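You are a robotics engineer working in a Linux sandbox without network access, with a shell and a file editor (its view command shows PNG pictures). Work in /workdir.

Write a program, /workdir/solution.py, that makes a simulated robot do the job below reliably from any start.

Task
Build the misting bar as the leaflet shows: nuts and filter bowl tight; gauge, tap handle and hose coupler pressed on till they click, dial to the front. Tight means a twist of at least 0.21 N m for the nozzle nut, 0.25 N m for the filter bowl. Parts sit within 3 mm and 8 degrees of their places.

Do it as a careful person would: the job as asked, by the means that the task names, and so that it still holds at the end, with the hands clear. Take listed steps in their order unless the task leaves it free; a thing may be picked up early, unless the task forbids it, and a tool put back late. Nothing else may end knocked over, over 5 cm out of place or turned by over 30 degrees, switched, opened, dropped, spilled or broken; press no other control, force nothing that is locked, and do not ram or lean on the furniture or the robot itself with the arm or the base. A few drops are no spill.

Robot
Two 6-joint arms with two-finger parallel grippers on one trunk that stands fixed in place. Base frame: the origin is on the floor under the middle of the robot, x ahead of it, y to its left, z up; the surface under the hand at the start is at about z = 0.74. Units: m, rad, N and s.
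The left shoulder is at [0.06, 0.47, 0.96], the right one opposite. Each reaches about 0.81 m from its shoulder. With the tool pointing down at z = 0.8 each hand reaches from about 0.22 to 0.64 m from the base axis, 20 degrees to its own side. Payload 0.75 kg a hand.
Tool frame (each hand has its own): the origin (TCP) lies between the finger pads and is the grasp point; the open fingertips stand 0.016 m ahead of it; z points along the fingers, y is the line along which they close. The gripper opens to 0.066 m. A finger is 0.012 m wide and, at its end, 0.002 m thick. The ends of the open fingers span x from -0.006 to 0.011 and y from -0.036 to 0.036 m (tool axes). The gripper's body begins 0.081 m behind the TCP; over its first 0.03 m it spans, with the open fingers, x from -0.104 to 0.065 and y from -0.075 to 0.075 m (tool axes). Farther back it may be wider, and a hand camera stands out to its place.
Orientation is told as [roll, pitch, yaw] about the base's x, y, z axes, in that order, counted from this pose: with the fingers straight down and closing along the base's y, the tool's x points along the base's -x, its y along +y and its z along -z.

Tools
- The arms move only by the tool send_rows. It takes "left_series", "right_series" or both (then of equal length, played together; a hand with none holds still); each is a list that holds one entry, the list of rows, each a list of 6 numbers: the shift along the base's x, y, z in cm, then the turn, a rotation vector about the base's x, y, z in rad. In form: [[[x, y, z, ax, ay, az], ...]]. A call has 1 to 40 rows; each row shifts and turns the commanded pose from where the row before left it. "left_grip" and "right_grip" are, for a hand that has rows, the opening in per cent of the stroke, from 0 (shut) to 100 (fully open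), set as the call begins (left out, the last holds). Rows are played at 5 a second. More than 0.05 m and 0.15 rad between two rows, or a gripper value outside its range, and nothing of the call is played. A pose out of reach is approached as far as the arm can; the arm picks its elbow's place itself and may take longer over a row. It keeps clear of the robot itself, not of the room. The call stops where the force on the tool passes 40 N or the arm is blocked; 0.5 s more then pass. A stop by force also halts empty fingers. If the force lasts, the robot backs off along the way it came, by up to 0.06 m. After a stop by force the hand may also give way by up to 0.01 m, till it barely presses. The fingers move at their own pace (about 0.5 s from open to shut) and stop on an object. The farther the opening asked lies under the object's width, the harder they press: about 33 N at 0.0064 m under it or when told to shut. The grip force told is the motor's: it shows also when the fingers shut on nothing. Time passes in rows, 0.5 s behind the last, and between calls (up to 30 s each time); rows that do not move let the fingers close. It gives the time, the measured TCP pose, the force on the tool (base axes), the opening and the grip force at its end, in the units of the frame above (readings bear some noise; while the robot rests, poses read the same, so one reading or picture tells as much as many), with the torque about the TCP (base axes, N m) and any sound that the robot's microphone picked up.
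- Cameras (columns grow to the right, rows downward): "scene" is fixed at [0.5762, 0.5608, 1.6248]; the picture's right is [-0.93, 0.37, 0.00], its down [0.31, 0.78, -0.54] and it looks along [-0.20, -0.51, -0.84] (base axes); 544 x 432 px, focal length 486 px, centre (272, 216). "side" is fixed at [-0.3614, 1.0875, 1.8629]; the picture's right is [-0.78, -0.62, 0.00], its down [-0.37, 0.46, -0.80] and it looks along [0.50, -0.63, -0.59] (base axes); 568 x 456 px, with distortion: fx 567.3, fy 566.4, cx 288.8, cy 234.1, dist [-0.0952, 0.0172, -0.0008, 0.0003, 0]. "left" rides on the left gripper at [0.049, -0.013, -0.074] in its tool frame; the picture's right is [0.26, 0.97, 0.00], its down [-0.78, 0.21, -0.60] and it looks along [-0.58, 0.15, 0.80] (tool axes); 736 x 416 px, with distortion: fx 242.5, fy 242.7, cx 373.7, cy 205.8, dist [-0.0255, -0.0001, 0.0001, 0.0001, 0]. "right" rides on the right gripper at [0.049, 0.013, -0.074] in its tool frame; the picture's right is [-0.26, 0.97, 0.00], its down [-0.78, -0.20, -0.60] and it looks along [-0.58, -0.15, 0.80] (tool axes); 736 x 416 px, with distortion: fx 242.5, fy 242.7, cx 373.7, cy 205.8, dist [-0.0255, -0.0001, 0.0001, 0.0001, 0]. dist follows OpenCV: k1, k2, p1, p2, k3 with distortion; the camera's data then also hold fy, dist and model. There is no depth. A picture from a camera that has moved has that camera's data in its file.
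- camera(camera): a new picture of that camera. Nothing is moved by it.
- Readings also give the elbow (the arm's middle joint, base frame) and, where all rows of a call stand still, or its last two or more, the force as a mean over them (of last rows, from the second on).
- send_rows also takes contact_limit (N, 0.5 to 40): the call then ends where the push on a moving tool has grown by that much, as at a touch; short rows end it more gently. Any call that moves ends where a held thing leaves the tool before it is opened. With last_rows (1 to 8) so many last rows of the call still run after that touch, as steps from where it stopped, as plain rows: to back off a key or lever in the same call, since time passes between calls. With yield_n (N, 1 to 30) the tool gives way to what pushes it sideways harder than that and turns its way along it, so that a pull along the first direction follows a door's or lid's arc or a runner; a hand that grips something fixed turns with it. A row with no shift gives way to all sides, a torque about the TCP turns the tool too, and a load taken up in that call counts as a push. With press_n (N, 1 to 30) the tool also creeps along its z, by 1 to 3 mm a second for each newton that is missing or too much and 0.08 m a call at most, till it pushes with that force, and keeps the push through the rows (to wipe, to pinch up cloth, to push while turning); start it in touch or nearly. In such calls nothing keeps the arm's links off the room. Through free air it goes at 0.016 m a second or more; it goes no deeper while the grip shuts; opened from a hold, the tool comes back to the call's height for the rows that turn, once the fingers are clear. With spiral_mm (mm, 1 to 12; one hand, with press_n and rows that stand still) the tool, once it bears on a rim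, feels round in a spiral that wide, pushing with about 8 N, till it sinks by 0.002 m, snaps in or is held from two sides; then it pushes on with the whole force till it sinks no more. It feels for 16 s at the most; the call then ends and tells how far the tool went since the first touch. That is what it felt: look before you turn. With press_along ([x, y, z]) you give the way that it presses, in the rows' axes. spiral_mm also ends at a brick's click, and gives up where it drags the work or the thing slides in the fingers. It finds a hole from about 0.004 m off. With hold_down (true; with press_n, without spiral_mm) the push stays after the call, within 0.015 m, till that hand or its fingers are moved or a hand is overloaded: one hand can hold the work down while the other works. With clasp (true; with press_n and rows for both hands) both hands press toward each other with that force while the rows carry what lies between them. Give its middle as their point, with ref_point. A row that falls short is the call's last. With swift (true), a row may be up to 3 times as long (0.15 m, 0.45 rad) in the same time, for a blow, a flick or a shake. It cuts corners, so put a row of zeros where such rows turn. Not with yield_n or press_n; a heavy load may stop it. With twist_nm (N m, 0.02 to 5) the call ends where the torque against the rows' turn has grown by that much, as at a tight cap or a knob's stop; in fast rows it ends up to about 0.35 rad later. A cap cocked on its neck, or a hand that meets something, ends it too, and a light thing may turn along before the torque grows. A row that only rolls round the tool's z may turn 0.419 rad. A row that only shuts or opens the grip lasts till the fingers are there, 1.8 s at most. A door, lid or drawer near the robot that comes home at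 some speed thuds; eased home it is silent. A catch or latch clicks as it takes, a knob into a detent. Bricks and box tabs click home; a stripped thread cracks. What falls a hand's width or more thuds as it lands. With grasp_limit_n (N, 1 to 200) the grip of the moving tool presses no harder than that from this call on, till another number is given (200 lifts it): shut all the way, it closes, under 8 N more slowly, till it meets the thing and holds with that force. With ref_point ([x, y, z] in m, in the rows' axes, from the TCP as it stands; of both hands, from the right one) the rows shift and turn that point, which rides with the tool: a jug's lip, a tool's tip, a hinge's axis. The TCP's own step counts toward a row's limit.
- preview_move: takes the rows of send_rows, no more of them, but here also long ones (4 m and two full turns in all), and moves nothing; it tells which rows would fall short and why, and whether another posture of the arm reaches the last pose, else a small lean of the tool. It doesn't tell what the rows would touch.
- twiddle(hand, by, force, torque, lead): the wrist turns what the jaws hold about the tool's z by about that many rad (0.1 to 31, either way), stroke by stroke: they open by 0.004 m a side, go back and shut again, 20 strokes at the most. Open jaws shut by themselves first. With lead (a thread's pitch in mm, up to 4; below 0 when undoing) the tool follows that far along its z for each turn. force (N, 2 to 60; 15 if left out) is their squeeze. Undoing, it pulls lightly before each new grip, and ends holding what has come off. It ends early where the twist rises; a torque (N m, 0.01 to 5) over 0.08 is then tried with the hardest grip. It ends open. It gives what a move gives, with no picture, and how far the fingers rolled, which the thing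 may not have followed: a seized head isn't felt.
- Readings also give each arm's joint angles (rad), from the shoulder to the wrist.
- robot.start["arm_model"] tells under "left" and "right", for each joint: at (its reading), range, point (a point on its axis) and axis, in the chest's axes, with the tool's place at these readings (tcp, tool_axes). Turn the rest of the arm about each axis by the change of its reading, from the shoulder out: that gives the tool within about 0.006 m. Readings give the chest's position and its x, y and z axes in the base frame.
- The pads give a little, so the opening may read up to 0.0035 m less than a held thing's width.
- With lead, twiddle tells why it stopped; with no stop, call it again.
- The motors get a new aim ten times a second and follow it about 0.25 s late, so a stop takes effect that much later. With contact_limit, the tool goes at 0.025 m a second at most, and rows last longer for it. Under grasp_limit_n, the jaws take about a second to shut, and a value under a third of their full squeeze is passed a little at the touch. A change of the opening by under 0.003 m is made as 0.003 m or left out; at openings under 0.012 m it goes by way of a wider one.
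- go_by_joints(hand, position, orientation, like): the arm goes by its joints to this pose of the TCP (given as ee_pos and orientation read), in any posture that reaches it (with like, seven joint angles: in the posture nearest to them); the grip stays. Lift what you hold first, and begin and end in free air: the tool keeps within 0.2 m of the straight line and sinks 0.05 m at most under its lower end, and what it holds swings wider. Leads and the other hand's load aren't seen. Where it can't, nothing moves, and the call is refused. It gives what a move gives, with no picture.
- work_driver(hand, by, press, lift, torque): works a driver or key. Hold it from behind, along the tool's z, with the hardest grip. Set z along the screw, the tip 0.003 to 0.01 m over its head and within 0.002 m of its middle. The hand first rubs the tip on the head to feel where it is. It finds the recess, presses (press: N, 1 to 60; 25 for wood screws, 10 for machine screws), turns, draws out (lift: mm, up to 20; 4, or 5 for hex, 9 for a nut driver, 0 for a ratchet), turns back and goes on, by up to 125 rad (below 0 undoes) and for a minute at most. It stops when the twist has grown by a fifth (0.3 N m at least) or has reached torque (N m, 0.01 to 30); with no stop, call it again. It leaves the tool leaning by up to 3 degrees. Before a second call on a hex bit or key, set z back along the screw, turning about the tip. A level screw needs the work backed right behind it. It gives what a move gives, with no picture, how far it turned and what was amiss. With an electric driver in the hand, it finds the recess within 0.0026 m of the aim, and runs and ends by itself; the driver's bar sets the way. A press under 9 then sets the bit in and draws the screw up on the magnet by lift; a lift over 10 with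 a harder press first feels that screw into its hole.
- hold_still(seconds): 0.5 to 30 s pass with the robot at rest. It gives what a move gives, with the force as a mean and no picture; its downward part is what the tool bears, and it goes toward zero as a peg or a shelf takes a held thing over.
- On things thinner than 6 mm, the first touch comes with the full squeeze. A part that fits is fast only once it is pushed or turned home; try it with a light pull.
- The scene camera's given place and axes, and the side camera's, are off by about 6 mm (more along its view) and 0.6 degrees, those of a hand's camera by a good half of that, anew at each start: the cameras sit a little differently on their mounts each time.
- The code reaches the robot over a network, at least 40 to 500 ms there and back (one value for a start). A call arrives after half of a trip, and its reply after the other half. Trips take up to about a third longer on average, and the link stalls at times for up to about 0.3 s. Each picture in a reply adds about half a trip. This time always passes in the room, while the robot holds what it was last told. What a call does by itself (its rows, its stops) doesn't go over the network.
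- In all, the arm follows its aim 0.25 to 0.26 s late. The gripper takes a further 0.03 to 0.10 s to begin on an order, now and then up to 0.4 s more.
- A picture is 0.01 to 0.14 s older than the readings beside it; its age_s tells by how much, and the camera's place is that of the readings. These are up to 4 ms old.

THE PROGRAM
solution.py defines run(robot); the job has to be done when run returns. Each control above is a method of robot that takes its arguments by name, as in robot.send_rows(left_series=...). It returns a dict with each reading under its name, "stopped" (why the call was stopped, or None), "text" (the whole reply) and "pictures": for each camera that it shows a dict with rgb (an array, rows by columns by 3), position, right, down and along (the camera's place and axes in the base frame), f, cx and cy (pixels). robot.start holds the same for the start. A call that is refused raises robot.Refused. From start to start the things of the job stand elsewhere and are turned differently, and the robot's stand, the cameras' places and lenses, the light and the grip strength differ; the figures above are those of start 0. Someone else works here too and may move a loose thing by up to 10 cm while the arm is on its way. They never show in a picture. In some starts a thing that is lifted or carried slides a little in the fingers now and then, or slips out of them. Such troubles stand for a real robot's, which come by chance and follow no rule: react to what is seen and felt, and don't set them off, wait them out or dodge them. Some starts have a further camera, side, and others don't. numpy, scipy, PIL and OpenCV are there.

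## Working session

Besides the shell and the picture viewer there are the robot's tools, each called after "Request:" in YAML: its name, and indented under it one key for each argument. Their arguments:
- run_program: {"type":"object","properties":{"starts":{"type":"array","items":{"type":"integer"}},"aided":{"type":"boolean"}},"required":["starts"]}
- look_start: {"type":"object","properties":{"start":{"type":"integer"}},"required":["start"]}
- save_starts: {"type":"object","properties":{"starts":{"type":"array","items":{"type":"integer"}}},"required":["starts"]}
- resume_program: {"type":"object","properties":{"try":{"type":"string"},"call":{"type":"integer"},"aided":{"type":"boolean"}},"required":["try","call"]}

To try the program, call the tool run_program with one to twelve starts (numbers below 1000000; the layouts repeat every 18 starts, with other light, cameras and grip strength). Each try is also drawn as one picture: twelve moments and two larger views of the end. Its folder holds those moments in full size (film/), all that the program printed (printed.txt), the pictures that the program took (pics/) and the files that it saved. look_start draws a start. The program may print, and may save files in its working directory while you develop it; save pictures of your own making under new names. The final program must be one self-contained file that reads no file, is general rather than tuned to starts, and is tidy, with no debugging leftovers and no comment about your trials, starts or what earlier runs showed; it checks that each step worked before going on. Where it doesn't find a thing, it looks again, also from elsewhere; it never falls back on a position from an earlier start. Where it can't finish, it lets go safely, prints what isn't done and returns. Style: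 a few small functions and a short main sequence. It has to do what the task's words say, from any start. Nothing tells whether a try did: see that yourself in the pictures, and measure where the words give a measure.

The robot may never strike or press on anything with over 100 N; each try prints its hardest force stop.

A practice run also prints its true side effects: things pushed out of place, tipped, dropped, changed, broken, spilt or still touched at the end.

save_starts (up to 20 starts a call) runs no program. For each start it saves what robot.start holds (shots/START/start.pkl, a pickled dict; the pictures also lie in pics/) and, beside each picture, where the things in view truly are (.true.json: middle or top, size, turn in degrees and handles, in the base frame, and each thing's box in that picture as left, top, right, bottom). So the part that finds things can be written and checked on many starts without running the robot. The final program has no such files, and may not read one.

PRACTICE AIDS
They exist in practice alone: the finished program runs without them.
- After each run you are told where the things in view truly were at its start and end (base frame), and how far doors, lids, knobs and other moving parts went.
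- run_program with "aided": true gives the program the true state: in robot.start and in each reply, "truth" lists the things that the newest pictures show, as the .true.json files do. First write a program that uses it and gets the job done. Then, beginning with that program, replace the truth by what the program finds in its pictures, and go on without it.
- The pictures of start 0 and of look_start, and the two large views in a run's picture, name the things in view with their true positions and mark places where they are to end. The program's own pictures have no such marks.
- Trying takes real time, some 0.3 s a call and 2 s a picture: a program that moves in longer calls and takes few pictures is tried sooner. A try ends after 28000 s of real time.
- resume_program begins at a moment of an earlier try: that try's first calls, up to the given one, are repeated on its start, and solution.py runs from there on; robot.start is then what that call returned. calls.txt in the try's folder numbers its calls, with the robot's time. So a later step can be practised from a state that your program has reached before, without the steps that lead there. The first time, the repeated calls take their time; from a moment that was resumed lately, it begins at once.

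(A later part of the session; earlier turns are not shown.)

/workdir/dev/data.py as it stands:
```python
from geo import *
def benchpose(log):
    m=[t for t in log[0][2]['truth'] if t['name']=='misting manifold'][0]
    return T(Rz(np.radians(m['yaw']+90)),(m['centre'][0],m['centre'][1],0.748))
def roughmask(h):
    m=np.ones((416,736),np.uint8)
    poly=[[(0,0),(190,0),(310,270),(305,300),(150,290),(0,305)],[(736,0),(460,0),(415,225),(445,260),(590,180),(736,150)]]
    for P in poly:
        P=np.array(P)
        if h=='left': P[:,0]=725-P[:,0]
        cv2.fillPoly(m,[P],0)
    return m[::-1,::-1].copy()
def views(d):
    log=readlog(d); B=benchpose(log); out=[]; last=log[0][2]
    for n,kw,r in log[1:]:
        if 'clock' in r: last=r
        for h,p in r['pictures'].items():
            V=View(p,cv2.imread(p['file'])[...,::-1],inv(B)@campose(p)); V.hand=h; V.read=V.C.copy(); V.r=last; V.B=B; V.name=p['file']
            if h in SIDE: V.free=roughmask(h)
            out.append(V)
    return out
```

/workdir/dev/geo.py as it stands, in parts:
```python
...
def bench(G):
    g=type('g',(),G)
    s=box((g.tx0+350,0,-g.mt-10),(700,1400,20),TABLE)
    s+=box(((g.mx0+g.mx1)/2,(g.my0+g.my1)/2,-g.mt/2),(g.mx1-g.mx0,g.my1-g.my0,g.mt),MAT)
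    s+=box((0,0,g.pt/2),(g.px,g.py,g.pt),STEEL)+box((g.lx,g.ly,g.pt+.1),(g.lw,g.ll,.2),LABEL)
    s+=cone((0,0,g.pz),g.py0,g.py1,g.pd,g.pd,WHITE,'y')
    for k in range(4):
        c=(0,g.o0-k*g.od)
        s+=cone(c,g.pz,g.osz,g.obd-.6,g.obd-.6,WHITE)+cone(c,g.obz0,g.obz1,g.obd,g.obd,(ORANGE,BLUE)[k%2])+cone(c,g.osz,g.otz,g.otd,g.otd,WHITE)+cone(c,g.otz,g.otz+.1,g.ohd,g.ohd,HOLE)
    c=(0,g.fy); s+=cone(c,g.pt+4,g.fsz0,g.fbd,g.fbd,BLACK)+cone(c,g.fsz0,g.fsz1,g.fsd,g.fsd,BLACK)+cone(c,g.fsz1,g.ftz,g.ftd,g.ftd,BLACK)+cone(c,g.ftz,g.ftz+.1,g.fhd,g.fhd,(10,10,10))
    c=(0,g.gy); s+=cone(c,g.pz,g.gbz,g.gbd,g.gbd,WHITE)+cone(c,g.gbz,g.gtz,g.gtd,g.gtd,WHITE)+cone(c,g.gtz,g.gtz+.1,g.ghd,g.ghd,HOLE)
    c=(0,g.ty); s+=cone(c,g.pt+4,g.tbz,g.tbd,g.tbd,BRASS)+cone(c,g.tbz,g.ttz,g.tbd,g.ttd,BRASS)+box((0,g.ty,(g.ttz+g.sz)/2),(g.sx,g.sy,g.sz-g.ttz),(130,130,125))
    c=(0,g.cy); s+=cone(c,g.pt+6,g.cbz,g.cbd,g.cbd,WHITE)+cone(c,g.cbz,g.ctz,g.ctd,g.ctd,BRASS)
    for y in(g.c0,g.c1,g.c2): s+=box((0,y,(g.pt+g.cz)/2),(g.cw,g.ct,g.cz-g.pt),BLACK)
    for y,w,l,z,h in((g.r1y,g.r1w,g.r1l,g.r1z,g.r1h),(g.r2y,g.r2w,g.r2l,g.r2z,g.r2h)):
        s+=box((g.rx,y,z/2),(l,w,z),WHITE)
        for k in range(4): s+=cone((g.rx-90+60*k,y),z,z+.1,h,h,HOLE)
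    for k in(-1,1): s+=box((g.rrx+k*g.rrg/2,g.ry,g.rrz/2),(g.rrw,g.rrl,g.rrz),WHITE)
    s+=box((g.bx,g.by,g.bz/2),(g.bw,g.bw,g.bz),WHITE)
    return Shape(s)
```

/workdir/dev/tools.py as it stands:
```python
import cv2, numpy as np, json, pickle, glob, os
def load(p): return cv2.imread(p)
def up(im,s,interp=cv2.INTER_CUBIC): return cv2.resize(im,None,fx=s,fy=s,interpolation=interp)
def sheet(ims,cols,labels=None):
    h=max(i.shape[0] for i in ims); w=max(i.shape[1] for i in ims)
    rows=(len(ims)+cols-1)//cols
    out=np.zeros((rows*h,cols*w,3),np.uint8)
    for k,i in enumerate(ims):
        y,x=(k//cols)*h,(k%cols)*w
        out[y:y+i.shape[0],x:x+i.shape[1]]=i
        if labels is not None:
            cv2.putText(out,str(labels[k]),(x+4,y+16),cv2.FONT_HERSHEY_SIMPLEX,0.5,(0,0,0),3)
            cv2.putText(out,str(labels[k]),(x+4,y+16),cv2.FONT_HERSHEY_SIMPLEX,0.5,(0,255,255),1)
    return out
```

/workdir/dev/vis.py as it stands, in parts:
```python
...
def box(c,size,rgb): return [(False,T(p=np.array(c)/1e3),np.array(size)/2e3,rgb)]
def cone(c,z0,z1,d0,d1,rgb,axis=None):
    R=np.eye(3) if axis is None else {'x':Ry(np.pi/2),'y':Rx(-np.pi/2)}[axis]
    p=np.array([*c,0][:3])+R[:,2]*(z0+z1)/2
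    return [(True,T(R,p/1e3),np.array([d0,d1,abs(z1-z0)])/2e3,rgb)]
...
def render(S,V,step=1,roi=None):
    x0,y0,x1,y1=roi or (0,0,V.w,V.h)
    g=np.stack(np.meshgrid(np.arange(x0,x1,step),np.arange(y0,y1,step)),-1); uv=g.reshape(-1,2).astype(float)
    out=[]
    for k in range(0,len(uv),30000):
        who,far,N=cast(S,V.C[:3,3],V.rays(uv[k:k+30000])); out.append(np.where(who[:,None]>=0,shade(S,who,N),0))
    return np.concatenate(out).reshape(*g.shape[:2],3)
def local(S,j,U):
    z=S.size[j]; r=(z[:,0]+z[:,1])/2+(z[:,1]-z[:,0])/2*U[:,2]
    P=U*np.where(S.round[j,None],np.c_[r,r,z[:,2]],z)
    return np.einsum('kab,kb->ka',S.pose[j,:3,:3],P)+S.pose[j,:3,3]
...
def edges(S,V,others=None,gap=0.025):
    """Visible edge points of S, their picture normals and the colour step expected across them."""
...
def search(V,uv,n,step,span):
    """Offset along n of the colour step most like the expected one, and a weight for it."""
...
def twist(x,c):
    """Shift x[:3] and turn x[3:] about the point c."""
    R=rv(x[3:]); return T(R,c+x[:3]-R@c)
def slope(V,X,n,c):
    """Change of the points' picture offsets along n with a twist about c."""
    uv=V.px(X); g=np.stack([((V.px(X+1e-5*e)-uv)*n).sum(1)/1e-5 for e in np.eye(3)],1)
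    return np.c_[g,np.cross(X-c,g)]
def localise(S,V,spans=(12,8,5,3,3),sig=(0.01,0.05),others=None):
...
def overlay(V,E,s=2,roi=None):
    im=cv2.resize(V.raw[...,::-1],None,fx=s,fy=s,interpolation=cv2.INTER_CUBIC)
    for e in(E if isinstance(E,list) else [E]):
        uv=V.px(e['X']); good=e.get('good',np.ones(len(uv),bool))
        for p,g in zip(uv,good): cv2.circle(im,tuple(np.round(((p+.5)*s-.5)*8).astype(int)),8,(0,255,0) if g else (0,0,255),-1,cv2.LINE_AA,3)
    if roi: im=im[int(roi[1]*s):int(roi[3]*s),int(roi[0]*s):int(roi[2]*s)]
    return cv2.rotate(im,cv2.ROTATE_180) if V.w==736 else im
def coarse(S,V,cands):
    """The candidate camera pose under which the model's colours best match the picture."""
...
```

View /workdir/tmp/a.png

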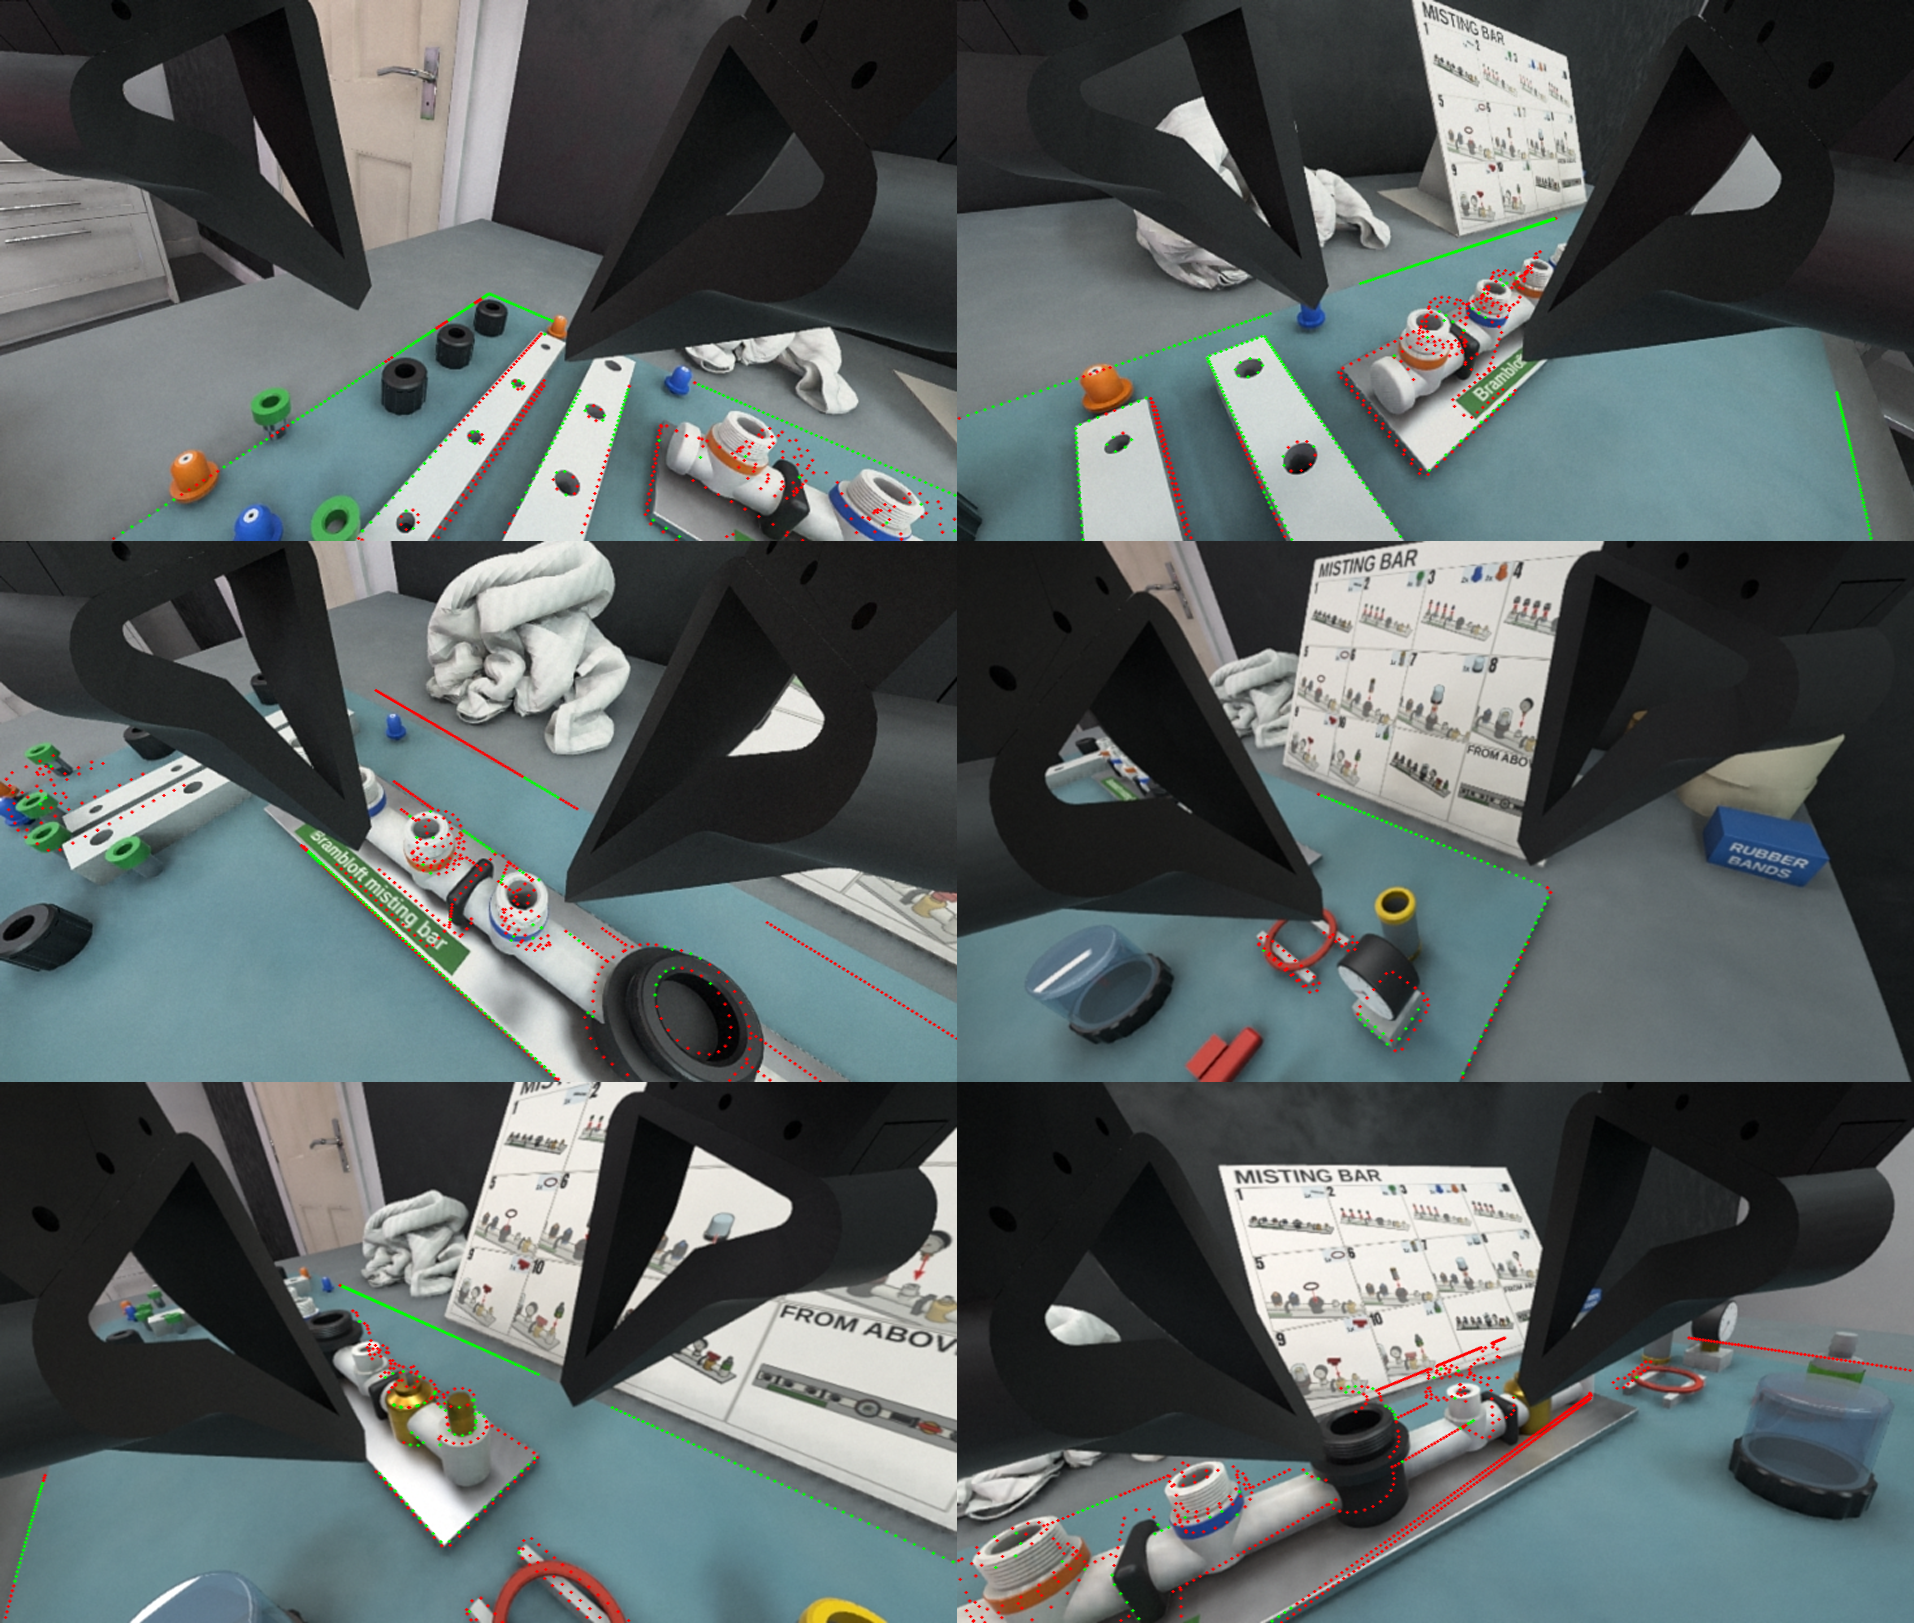

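```bash
cd /workdir; cat > dev/ba.py <<'E'
from data import *
def geoba(model,G,Vs,free,spans,sig=(0.01,0.05),movecam=True,gsig=3.,others=None,gap=0.025,verbose=True):
    G=dict(G)
    for span in spans:
        S=model(G); Sd=[model({**G,k:G[k]+0.05}) for k in free]
        n=len(free); HH=np.eye(n)/gsig**2; bb=np.zeros(n); keep=[]; allr=[]
        for V in Vs:
            M=getattr(V,'M',np.eye(4)); Sv=S.at(M) if hasattr(V,'M') else S
            E=edges(Sv,V,getattr(V,'others',others),gap)
            if len(E['X'])<10: continue
            uv=V.px(E['X']); d,w=search(V,uv,E['n'],E['step'],span); c=V.C[:3,3]
            Js=slope(V,E['X'],E['n'],c); X0=local(S,E['j'],E['U'])
            Jg=np.stack([(((local(s,E['j'],E['U'])-X0)@M[:3,:3].T)*Js[:,:3]).sum(1)/0.05 for s in Sd],1)
            sc=span/3.5; k=w/(1+(d/sc)**2)**2/sc**2; J=-Js
            A=J.T@(J*k[:,None])+np.diag(np.repeat(1/np.array(sig)**2,3))*(1 if movecam else 1e9); Bm=J.T@(Jg*k[:,None]); a=J.T@(k*d)
            Ai=np.linalg.inv(A); HH+=Jg.T@(Jg*k[:,None])-Bm.T@Ai@Bm; bb+=Jg.T@(k*d)-Bm.T@Ai@a
            keep.append((V,Ai,Bm,a,c)); E['good']=(w>0)&(np.abs(d)<1); E['d']=d; E['w']=w; V.E=E; allr.append(np.where(w>0,np.abs(d),9))
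        x=np.linalg.solve(HH,bb)
        for k,v in zip(free,x): G[k]+=v
        for V,Ai,Bm,a,c in keep: V.C=twist(Ai@(a-Bm@x),c)@V.C
        r=np.concatenate(allr)
        if verbose: print(span,'inl',(r<1).mean().round(3),'med',np.median(r[r<2]).round(3),'step',np.abs(x).max().round(2))
    return G
def fmt(G): return 'dict('+','.join(f'{k}={round(float(v),1)}' for k,v in G.items())+')'
E
cat > tmp/t2.py <<'E'
import sys; sys.path.insert(0,'/workdir/dev')
from ba import *
import itertools,time
S=bench(G); All=[]
for d in('runs/003_start4','runs/003_start7'):
    Vs=views(d)
    for h in SIDE:
        W=[V for V in Vs if V.hand==h]; es=[]
        for V in W:
            g=np.radians(np.arange(-8,8.1,2))
            V.C,sc=coarse(S,V,[twist(np.r_[0,0,0,w],V.C[:3,3]+V.C[:3,2]*0.03) @V.C for w in itertools.product(g,g,g)])
            E=localise(S,V); D=inv(V.read)@V.C
            if E and E['good'].mean()>0.35: es.append(np.r_[D[:3,3],lg(D[:3,:3])])
        e=np.median(es,0); print(d,h,len(es),e[:3]*1000,np.degrees(e[3:]))
        for V in W:
            V.C=V.read@T(rv(e[3:]),e[:3]); localise(S,V,(14,10,6,4))
    All+=Vs
free=[k for k in G if k not in('px','py','r1y','r2y','rx','ry','rrx','tx0','mt')]
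G2=geoba(bench,G,All,free,[14]*6+[10]*6+[7]*6+[4]*6+[3]*4)
print(fmt(G2)); print([round(V.E['good'].mean(),2) for V in All if hasattr(V,'E')])
pickle.dump((G2,{V.name:V.C for V in All}),open('tmp/ba1.pkl','wb'))
from tools import sheet
cv2.imwrite('tmp/a.png',sheet([overlay(V,V.E,1.3) for V in All[14:68:10]],2))
E
python3 tmp/t2.py | sed 's/np.float64//g' | tail -12
```

```text
4 inl 0.654 med 0.172 step 0.79
4 inl 0.661 med 0.16 step 0.75
4 inl 0.67 med 0.151 step 0.6
4 inl 0.675 med 0.147 step 0.54
4 inl 0.678 med 0.144 step 0.5
4 inl 0.681 med 0.142 step 0.49
3 inl 0.685 med 0.141 step 0.41
3 inl 0.687 med 0.137 step 0.32
3 inl 0.69 med 0.136 step 0.4
3 inl 0.693 med 0.134 step 0.48
dict(mx0=-220.3,mx1=120.3,my0=-441.0,my1=439.9,mt=8.0,tx0=-260.0,pt=7.4,px=80.0,py=480.0,lx=-28.8,ly=124.7,lw=15.9,ll=150.2,pz=23.5,pd=27.6,py0=-205.4,py1=228.4,o0=211.9,od=58.2,obd=28.0,obz0=38.9,obz1=39.1,otd=22.6,otz=59.2,ohd=13.4,osz=38.7,fy=-36.1,fbd=47.8,fsd=53.9,fsz0=40.3,fsz1=46.2,ftd=39.4,ftz=60.4,fhd=30.2,gy=-106.4,gbd=27.2,gbz=39.1,gtd=21.2,gtz=54.2,ghd=0.0,ty=-161.4,tbd=32.2,tbz=39.9,ttd=17.2,ttz=48.4,sx=5.0,sy=8.9,sz=56.8,cy=-215.6,cbd=29.2,cbz=44.4,ctd=14.3,ctz=62.1,c0=182.7,c1=66.2,c2=-133.2,cw=30.3,ct=8.4,cz=38.2,r1y=285.0,r1w=30.3,r1l=221.0,r1z=22.3,r1h=12.9,r2y=342.0,r2w=26.3,r2l=220.9,r2z=10.3,r2h=8.4,rx=-35.0,ry=-300.0,rrx=-30.0,rrg=32.1,rrw=6.1,rrl=62.3,rrz=8.7,bx=-30.1,by=-386.2,bw=30.1,bz=16.0)
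[(0.87), (0.79), (0.73), (0.77), (0.78), (0.84), (0.83), (0.81), (0.79), (0.84), (0.74), (0.81), (0.8), (0.77), (0.81), (0.82), (0.69), (0.78), (0.81), (0.76), (0.65), (0.76), (0.58), (0.84), (0.8), (0.72), (0.77), (0.67), (0.64), (0.43), (0.61), (0.31), (0.44), (0.71), (0.69), (0.67), (0.65), (0.76), (0.73), (0.71), (0.76), (0.8), (0.75), (0.8), (0.74), (0.76), (0.81), (0.82), (0.71), (0.67), (0.71), (0.82), (0.81), (0.75), (0.69), (0.81), (0.74), (0.8), (0.59), (0.76), (0.66), (0.64), (0.6), (0.84), (0.74), (0.67), (0.66), (0.68), (0.71), (0.7), (0.83), (0.71), (0.78), (0.75), (0.79), (0.74), (0.71), (0.72), (0.71), (0.68), (0.74), (0.82), (0.7), (0.7), (0.67), (0.73), (0.73), (0.62), (0.71), (0.56), (0.72), (0.66), (0.75), (0.63), (0.65), (0.35), (0.65), (0.4), (0.73), (0.62), (0.75), (0.76), (0.66), (0.34), (0.62), (0.67), (0.74), (0.68), (0.78), (0.79), (0.75), (0.78), (0.76), (0.71), (0.73), (0.65), (0.85), (0.71), (0.56), (0.69), (0.78), (0.72), (0.69), (0.55), (0.55), (0.58), (0.65), (0.67), (0.68), (0.61), (0.53), (0.55), (0.59), (0.59), (0.74), (0.67)]
```

View /workdir/tmp/a.png

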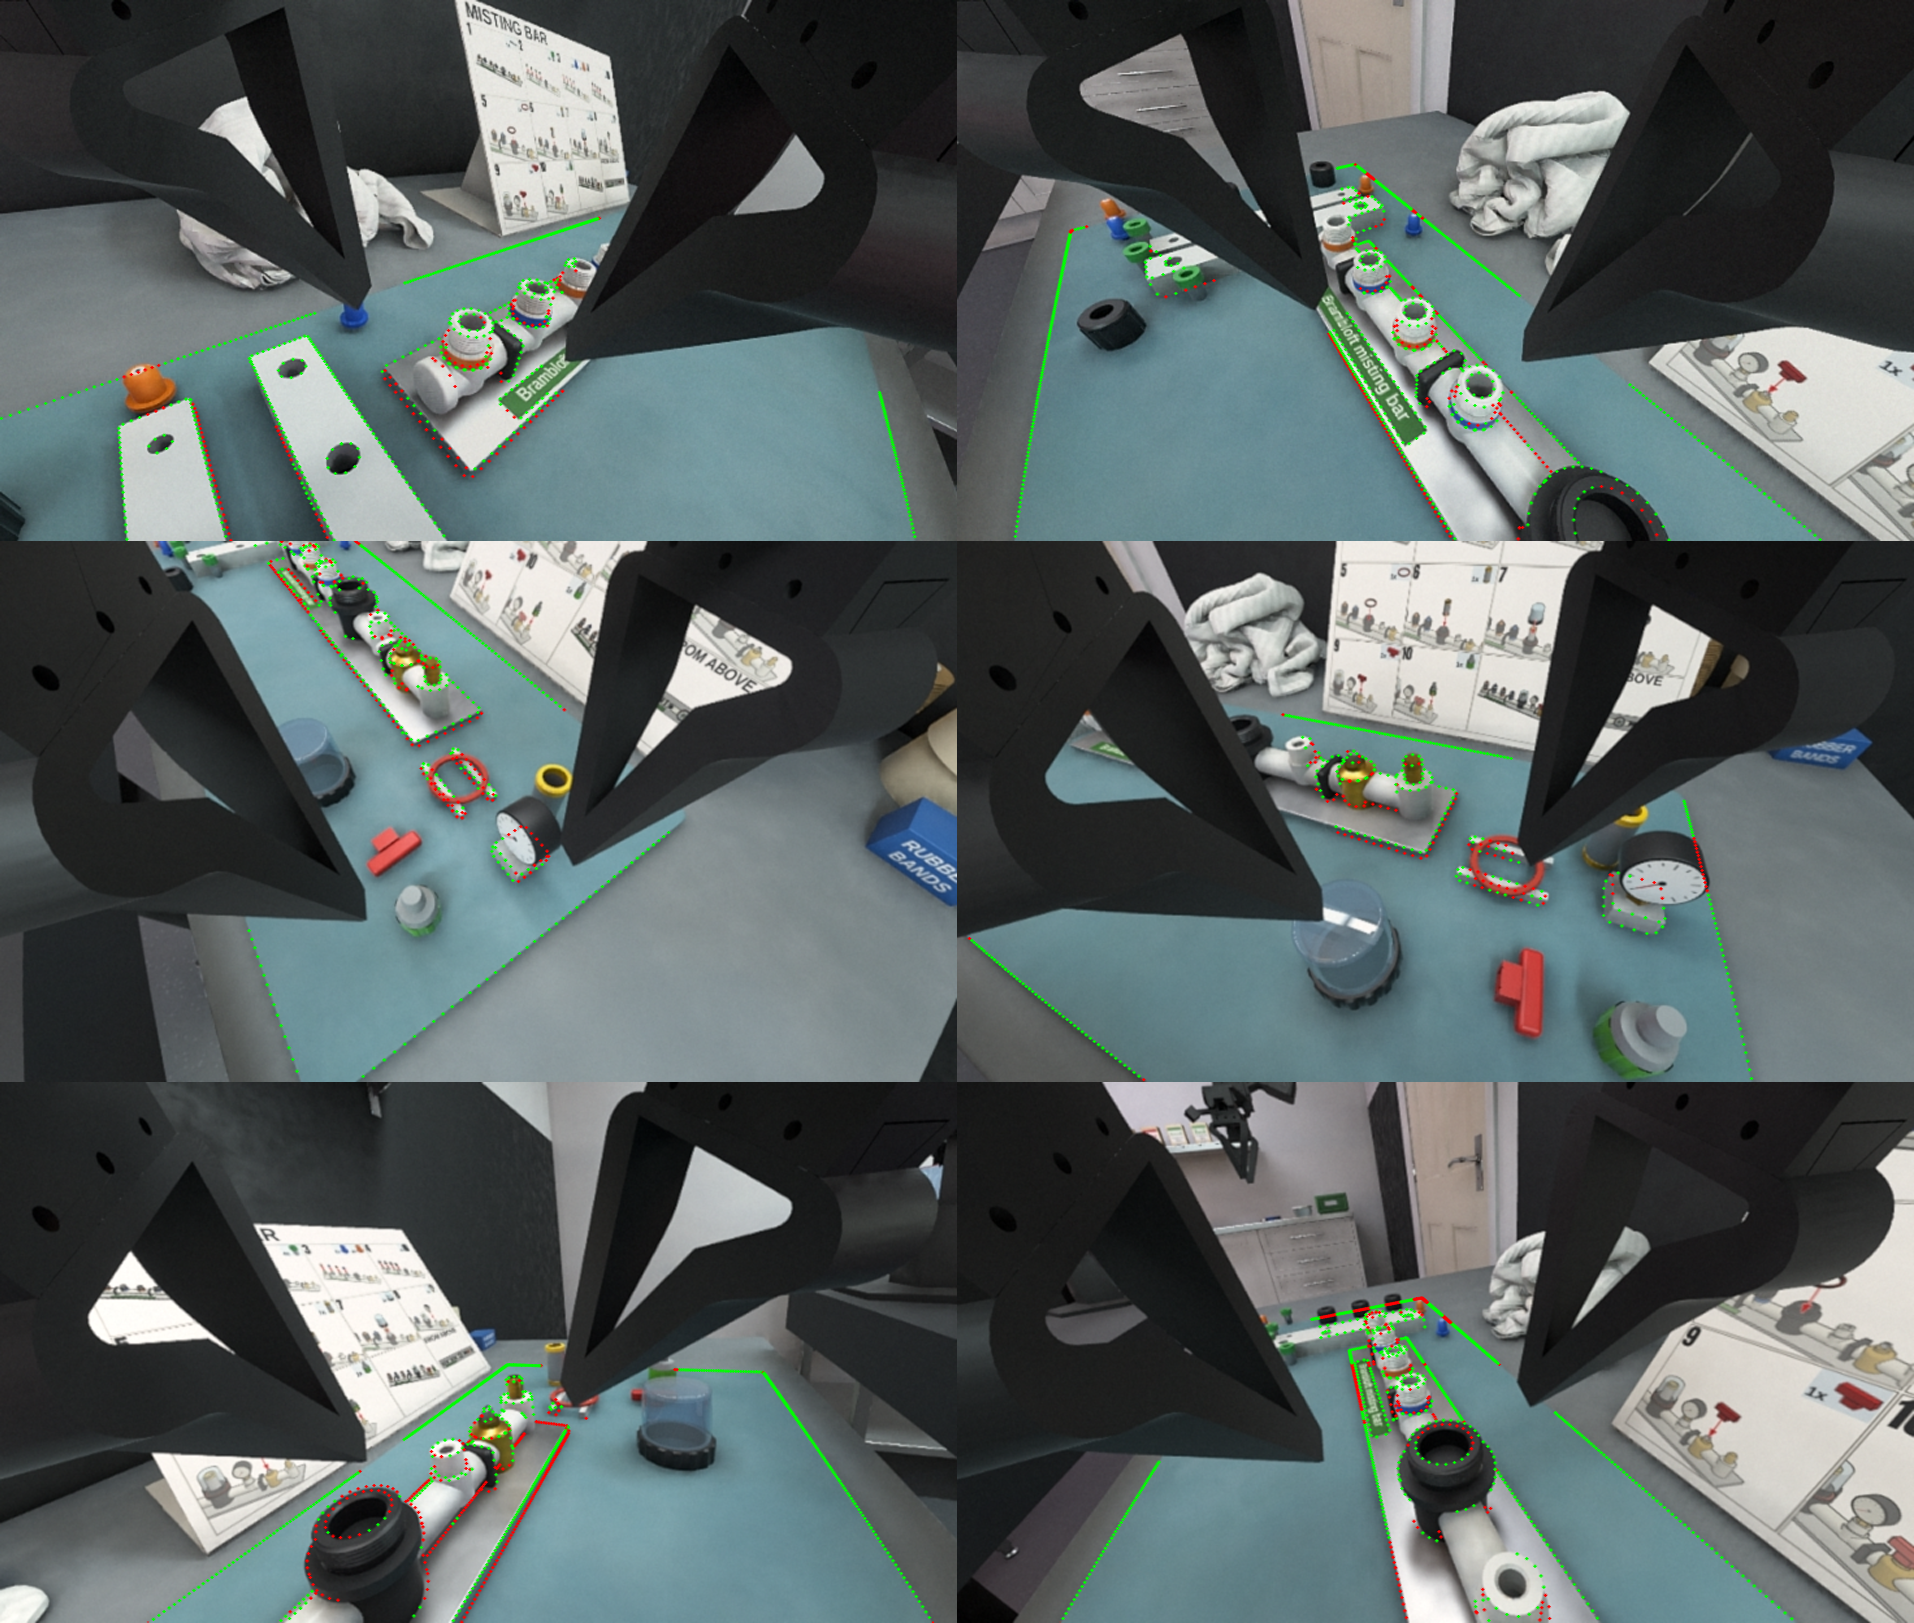

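```bash
cd /workdir; python3 - <<'E'
s=open('dev/geo.py').read()
s=s.replace("s+=box((0,0,g.pt/2),(g.px,g.py,g.pt),STEEL)+box((g.lx,g.ly,g.pt+.1),(g.lw,g.ll,.2),LABEL)","s+=box((0,0,g.pt/2),(g.px,g.py,g.pt),(110,150,158))+box((0,0,g.pt),(g.px,g.py,.1),STEEL)+box((g.lx,g.ly,g.pt+.1),(g.lw,g.ll,.2),LABEL)")
s=s.replace("s+=cone((0,0,g.pz),g.py0,g.py1,g.pd,g.pd,WHITE,'y')","s+=cone((0,0,g.pz),g.py0,g.py1,g.pd,g.pd,WHITE,'y')+cone((0,0,g.pz),g.py1,g.py2,g.pd2,g.pd2,WHITE,'y')")
open('dev/geo.py','w').write(s)
E
cat > tmp/t3.py <<'E'
import sys; sys.path.insert(0,'/workdir/dev')
from ba import *
G,Cs=pickle.load(open('tmp/ba1.pkl','rb'))
All=views('runs/003_start4')+views('runs/003_start7')
for V in All: V.C=Cs[V.name]
G.update(obz0=36,obz1=42,osz=44,pd=24,pz=26,ghd=9,fbd=38,pt=8,py2=236,py1=229,pd2=28,py0=-215)
free=[k for k in G if k not in('r1y','r2y','rx','ry','rrx','tx0','mt','py0','osz')]
G2=geoba(bench,G,All,free,[7]*6+[4]*10+[3]*8,verbose=False)
print(fmt(G2)); print(np.round([V.E['good'].mean() for V in All],2))
pickle.dump((G2,{V.name:V.C for V in All}),open('tmp/ba2.pkl','wb'))
S=bench(G2); ims=[]
for n,roi in(('077_left',(0,60,736,240)),('070_left',(0,0,736,256))):
    V=[V for V in All if n in V.name][0]
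    ims.append(overlay(V,V.E,2.4,roi)); ims.append(cv2.rotate(cv2.resize(render(S,V,1,roi).clip(0,255).astype(np.uint8)[...,::-1],None,fx=2.4,fy=2.4),cv2.ROTATE_180))
w=min(i.shape[1] for i in ims)
cv2.imwrite('tmp/a.png',np.vstack([i[:,:w] for i in ims[:3]]))
E
python3 tmp/t3.py
```

```text
dict(mx0=-220.4,mx1=120.8,my0=-440.9,my1=440.4,mt=8.0,tx0=-260.0,pt=8.6,px=79.1,py=478.9,lx=-28.6,ly=125.0,lw=15.7,ll=149.7,pz=26.4,pd=25.0,py0=-215.0,py1=228.7,o0=211.9,od=58.0,obd=28.0,obz0=40.2,obz1=43.7,otd=22.5,otz=60.1,ohd=13.4,osz=44.0,fy=-35.0,fbd=46.6,fsd=53.6,fsz0=41.4,fsz1=47.2,ftd=41.6,ftz=59.8,fhd=26.6,gy=-104.9,gbd=27.1,gbz=40.4,gtd=21.0,gtz=55.2,ghd=9.8,ty=-160.9,tbd=31.9,tbz=40.9,ttd=17.2,ttz=49.3,sx=4.8,sy=8.9,sz=57.7,cy=-214.9,cbd=29.1,cbz=45.4,ctd=14.2,ctz=63.1,c0=182.8,c1=66.8,c2=-132.9,cw=29.9,ct=8.6,cz=38.8,r1y=285.0,r1w=30.3,r1l=220.5,r1z=23.0,r1h=13.0,r2y=342.0,r2w=26.3,r2l=220.6,r2z=10.9,r2h=8.5,rx=-35.0,ry=-300.0,rrx=-30.0,rrg=32.0,rrw=6.0,rrl=64.0,rrz=9.9,bx=-29.8,by=-385.8,bw=30.2,bz=16.3,py2=236.6,pd2=28.2)
[0.88 0.78 0.74 0.78 0.8  0.82 0.82 0.79 0.8  0.82 0.83 0.81 0.8  0.78 0.84 0.84 0.71 0.78 0.79 0.77 0.75 0.74 0.58 0.8  0.8  0.74 0.78 0.74 0.72 0.47 0.79 0.53 0.54
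 0.82 0.71 0.72 0.68 0.8  0.75 0.69 0.76 0.81 0.77 0.79 0.78 0.77 0.83 0.85 0.74 0.8  0.81 0.83 0.83 0.77 0.86 0.84 0.81 0.85 0.73 0.82 0.79 0.76 0.78 0.82 0.74 0.74
 0.75 0.72 0.75 0.7  0.84 0.72 0.78 0.75 0.78 0.72 0.7  0.73 0.7  0.68 0.76 0.84 0.74 0.72 0.67 0.71 0.69 0.75 0.69 0.55 0.71 0.8  0.75 0.68 0.75 0.34 0.82 0.46 0.76
 0.79 0.79 0.78 0.65 0.32 0.6  0.7  0.74 0.72 0.78 0.81 0.78 0.8  0.81 0.72 0.73 0.67 0.86 0.76 0.71 0.75 0.86 0.79 0.78 0.7  0.72 0.7  0.75 0.79 0.74 0.77 0.71 0.81
 0.73 0.75 0.74 0.7 ]
```

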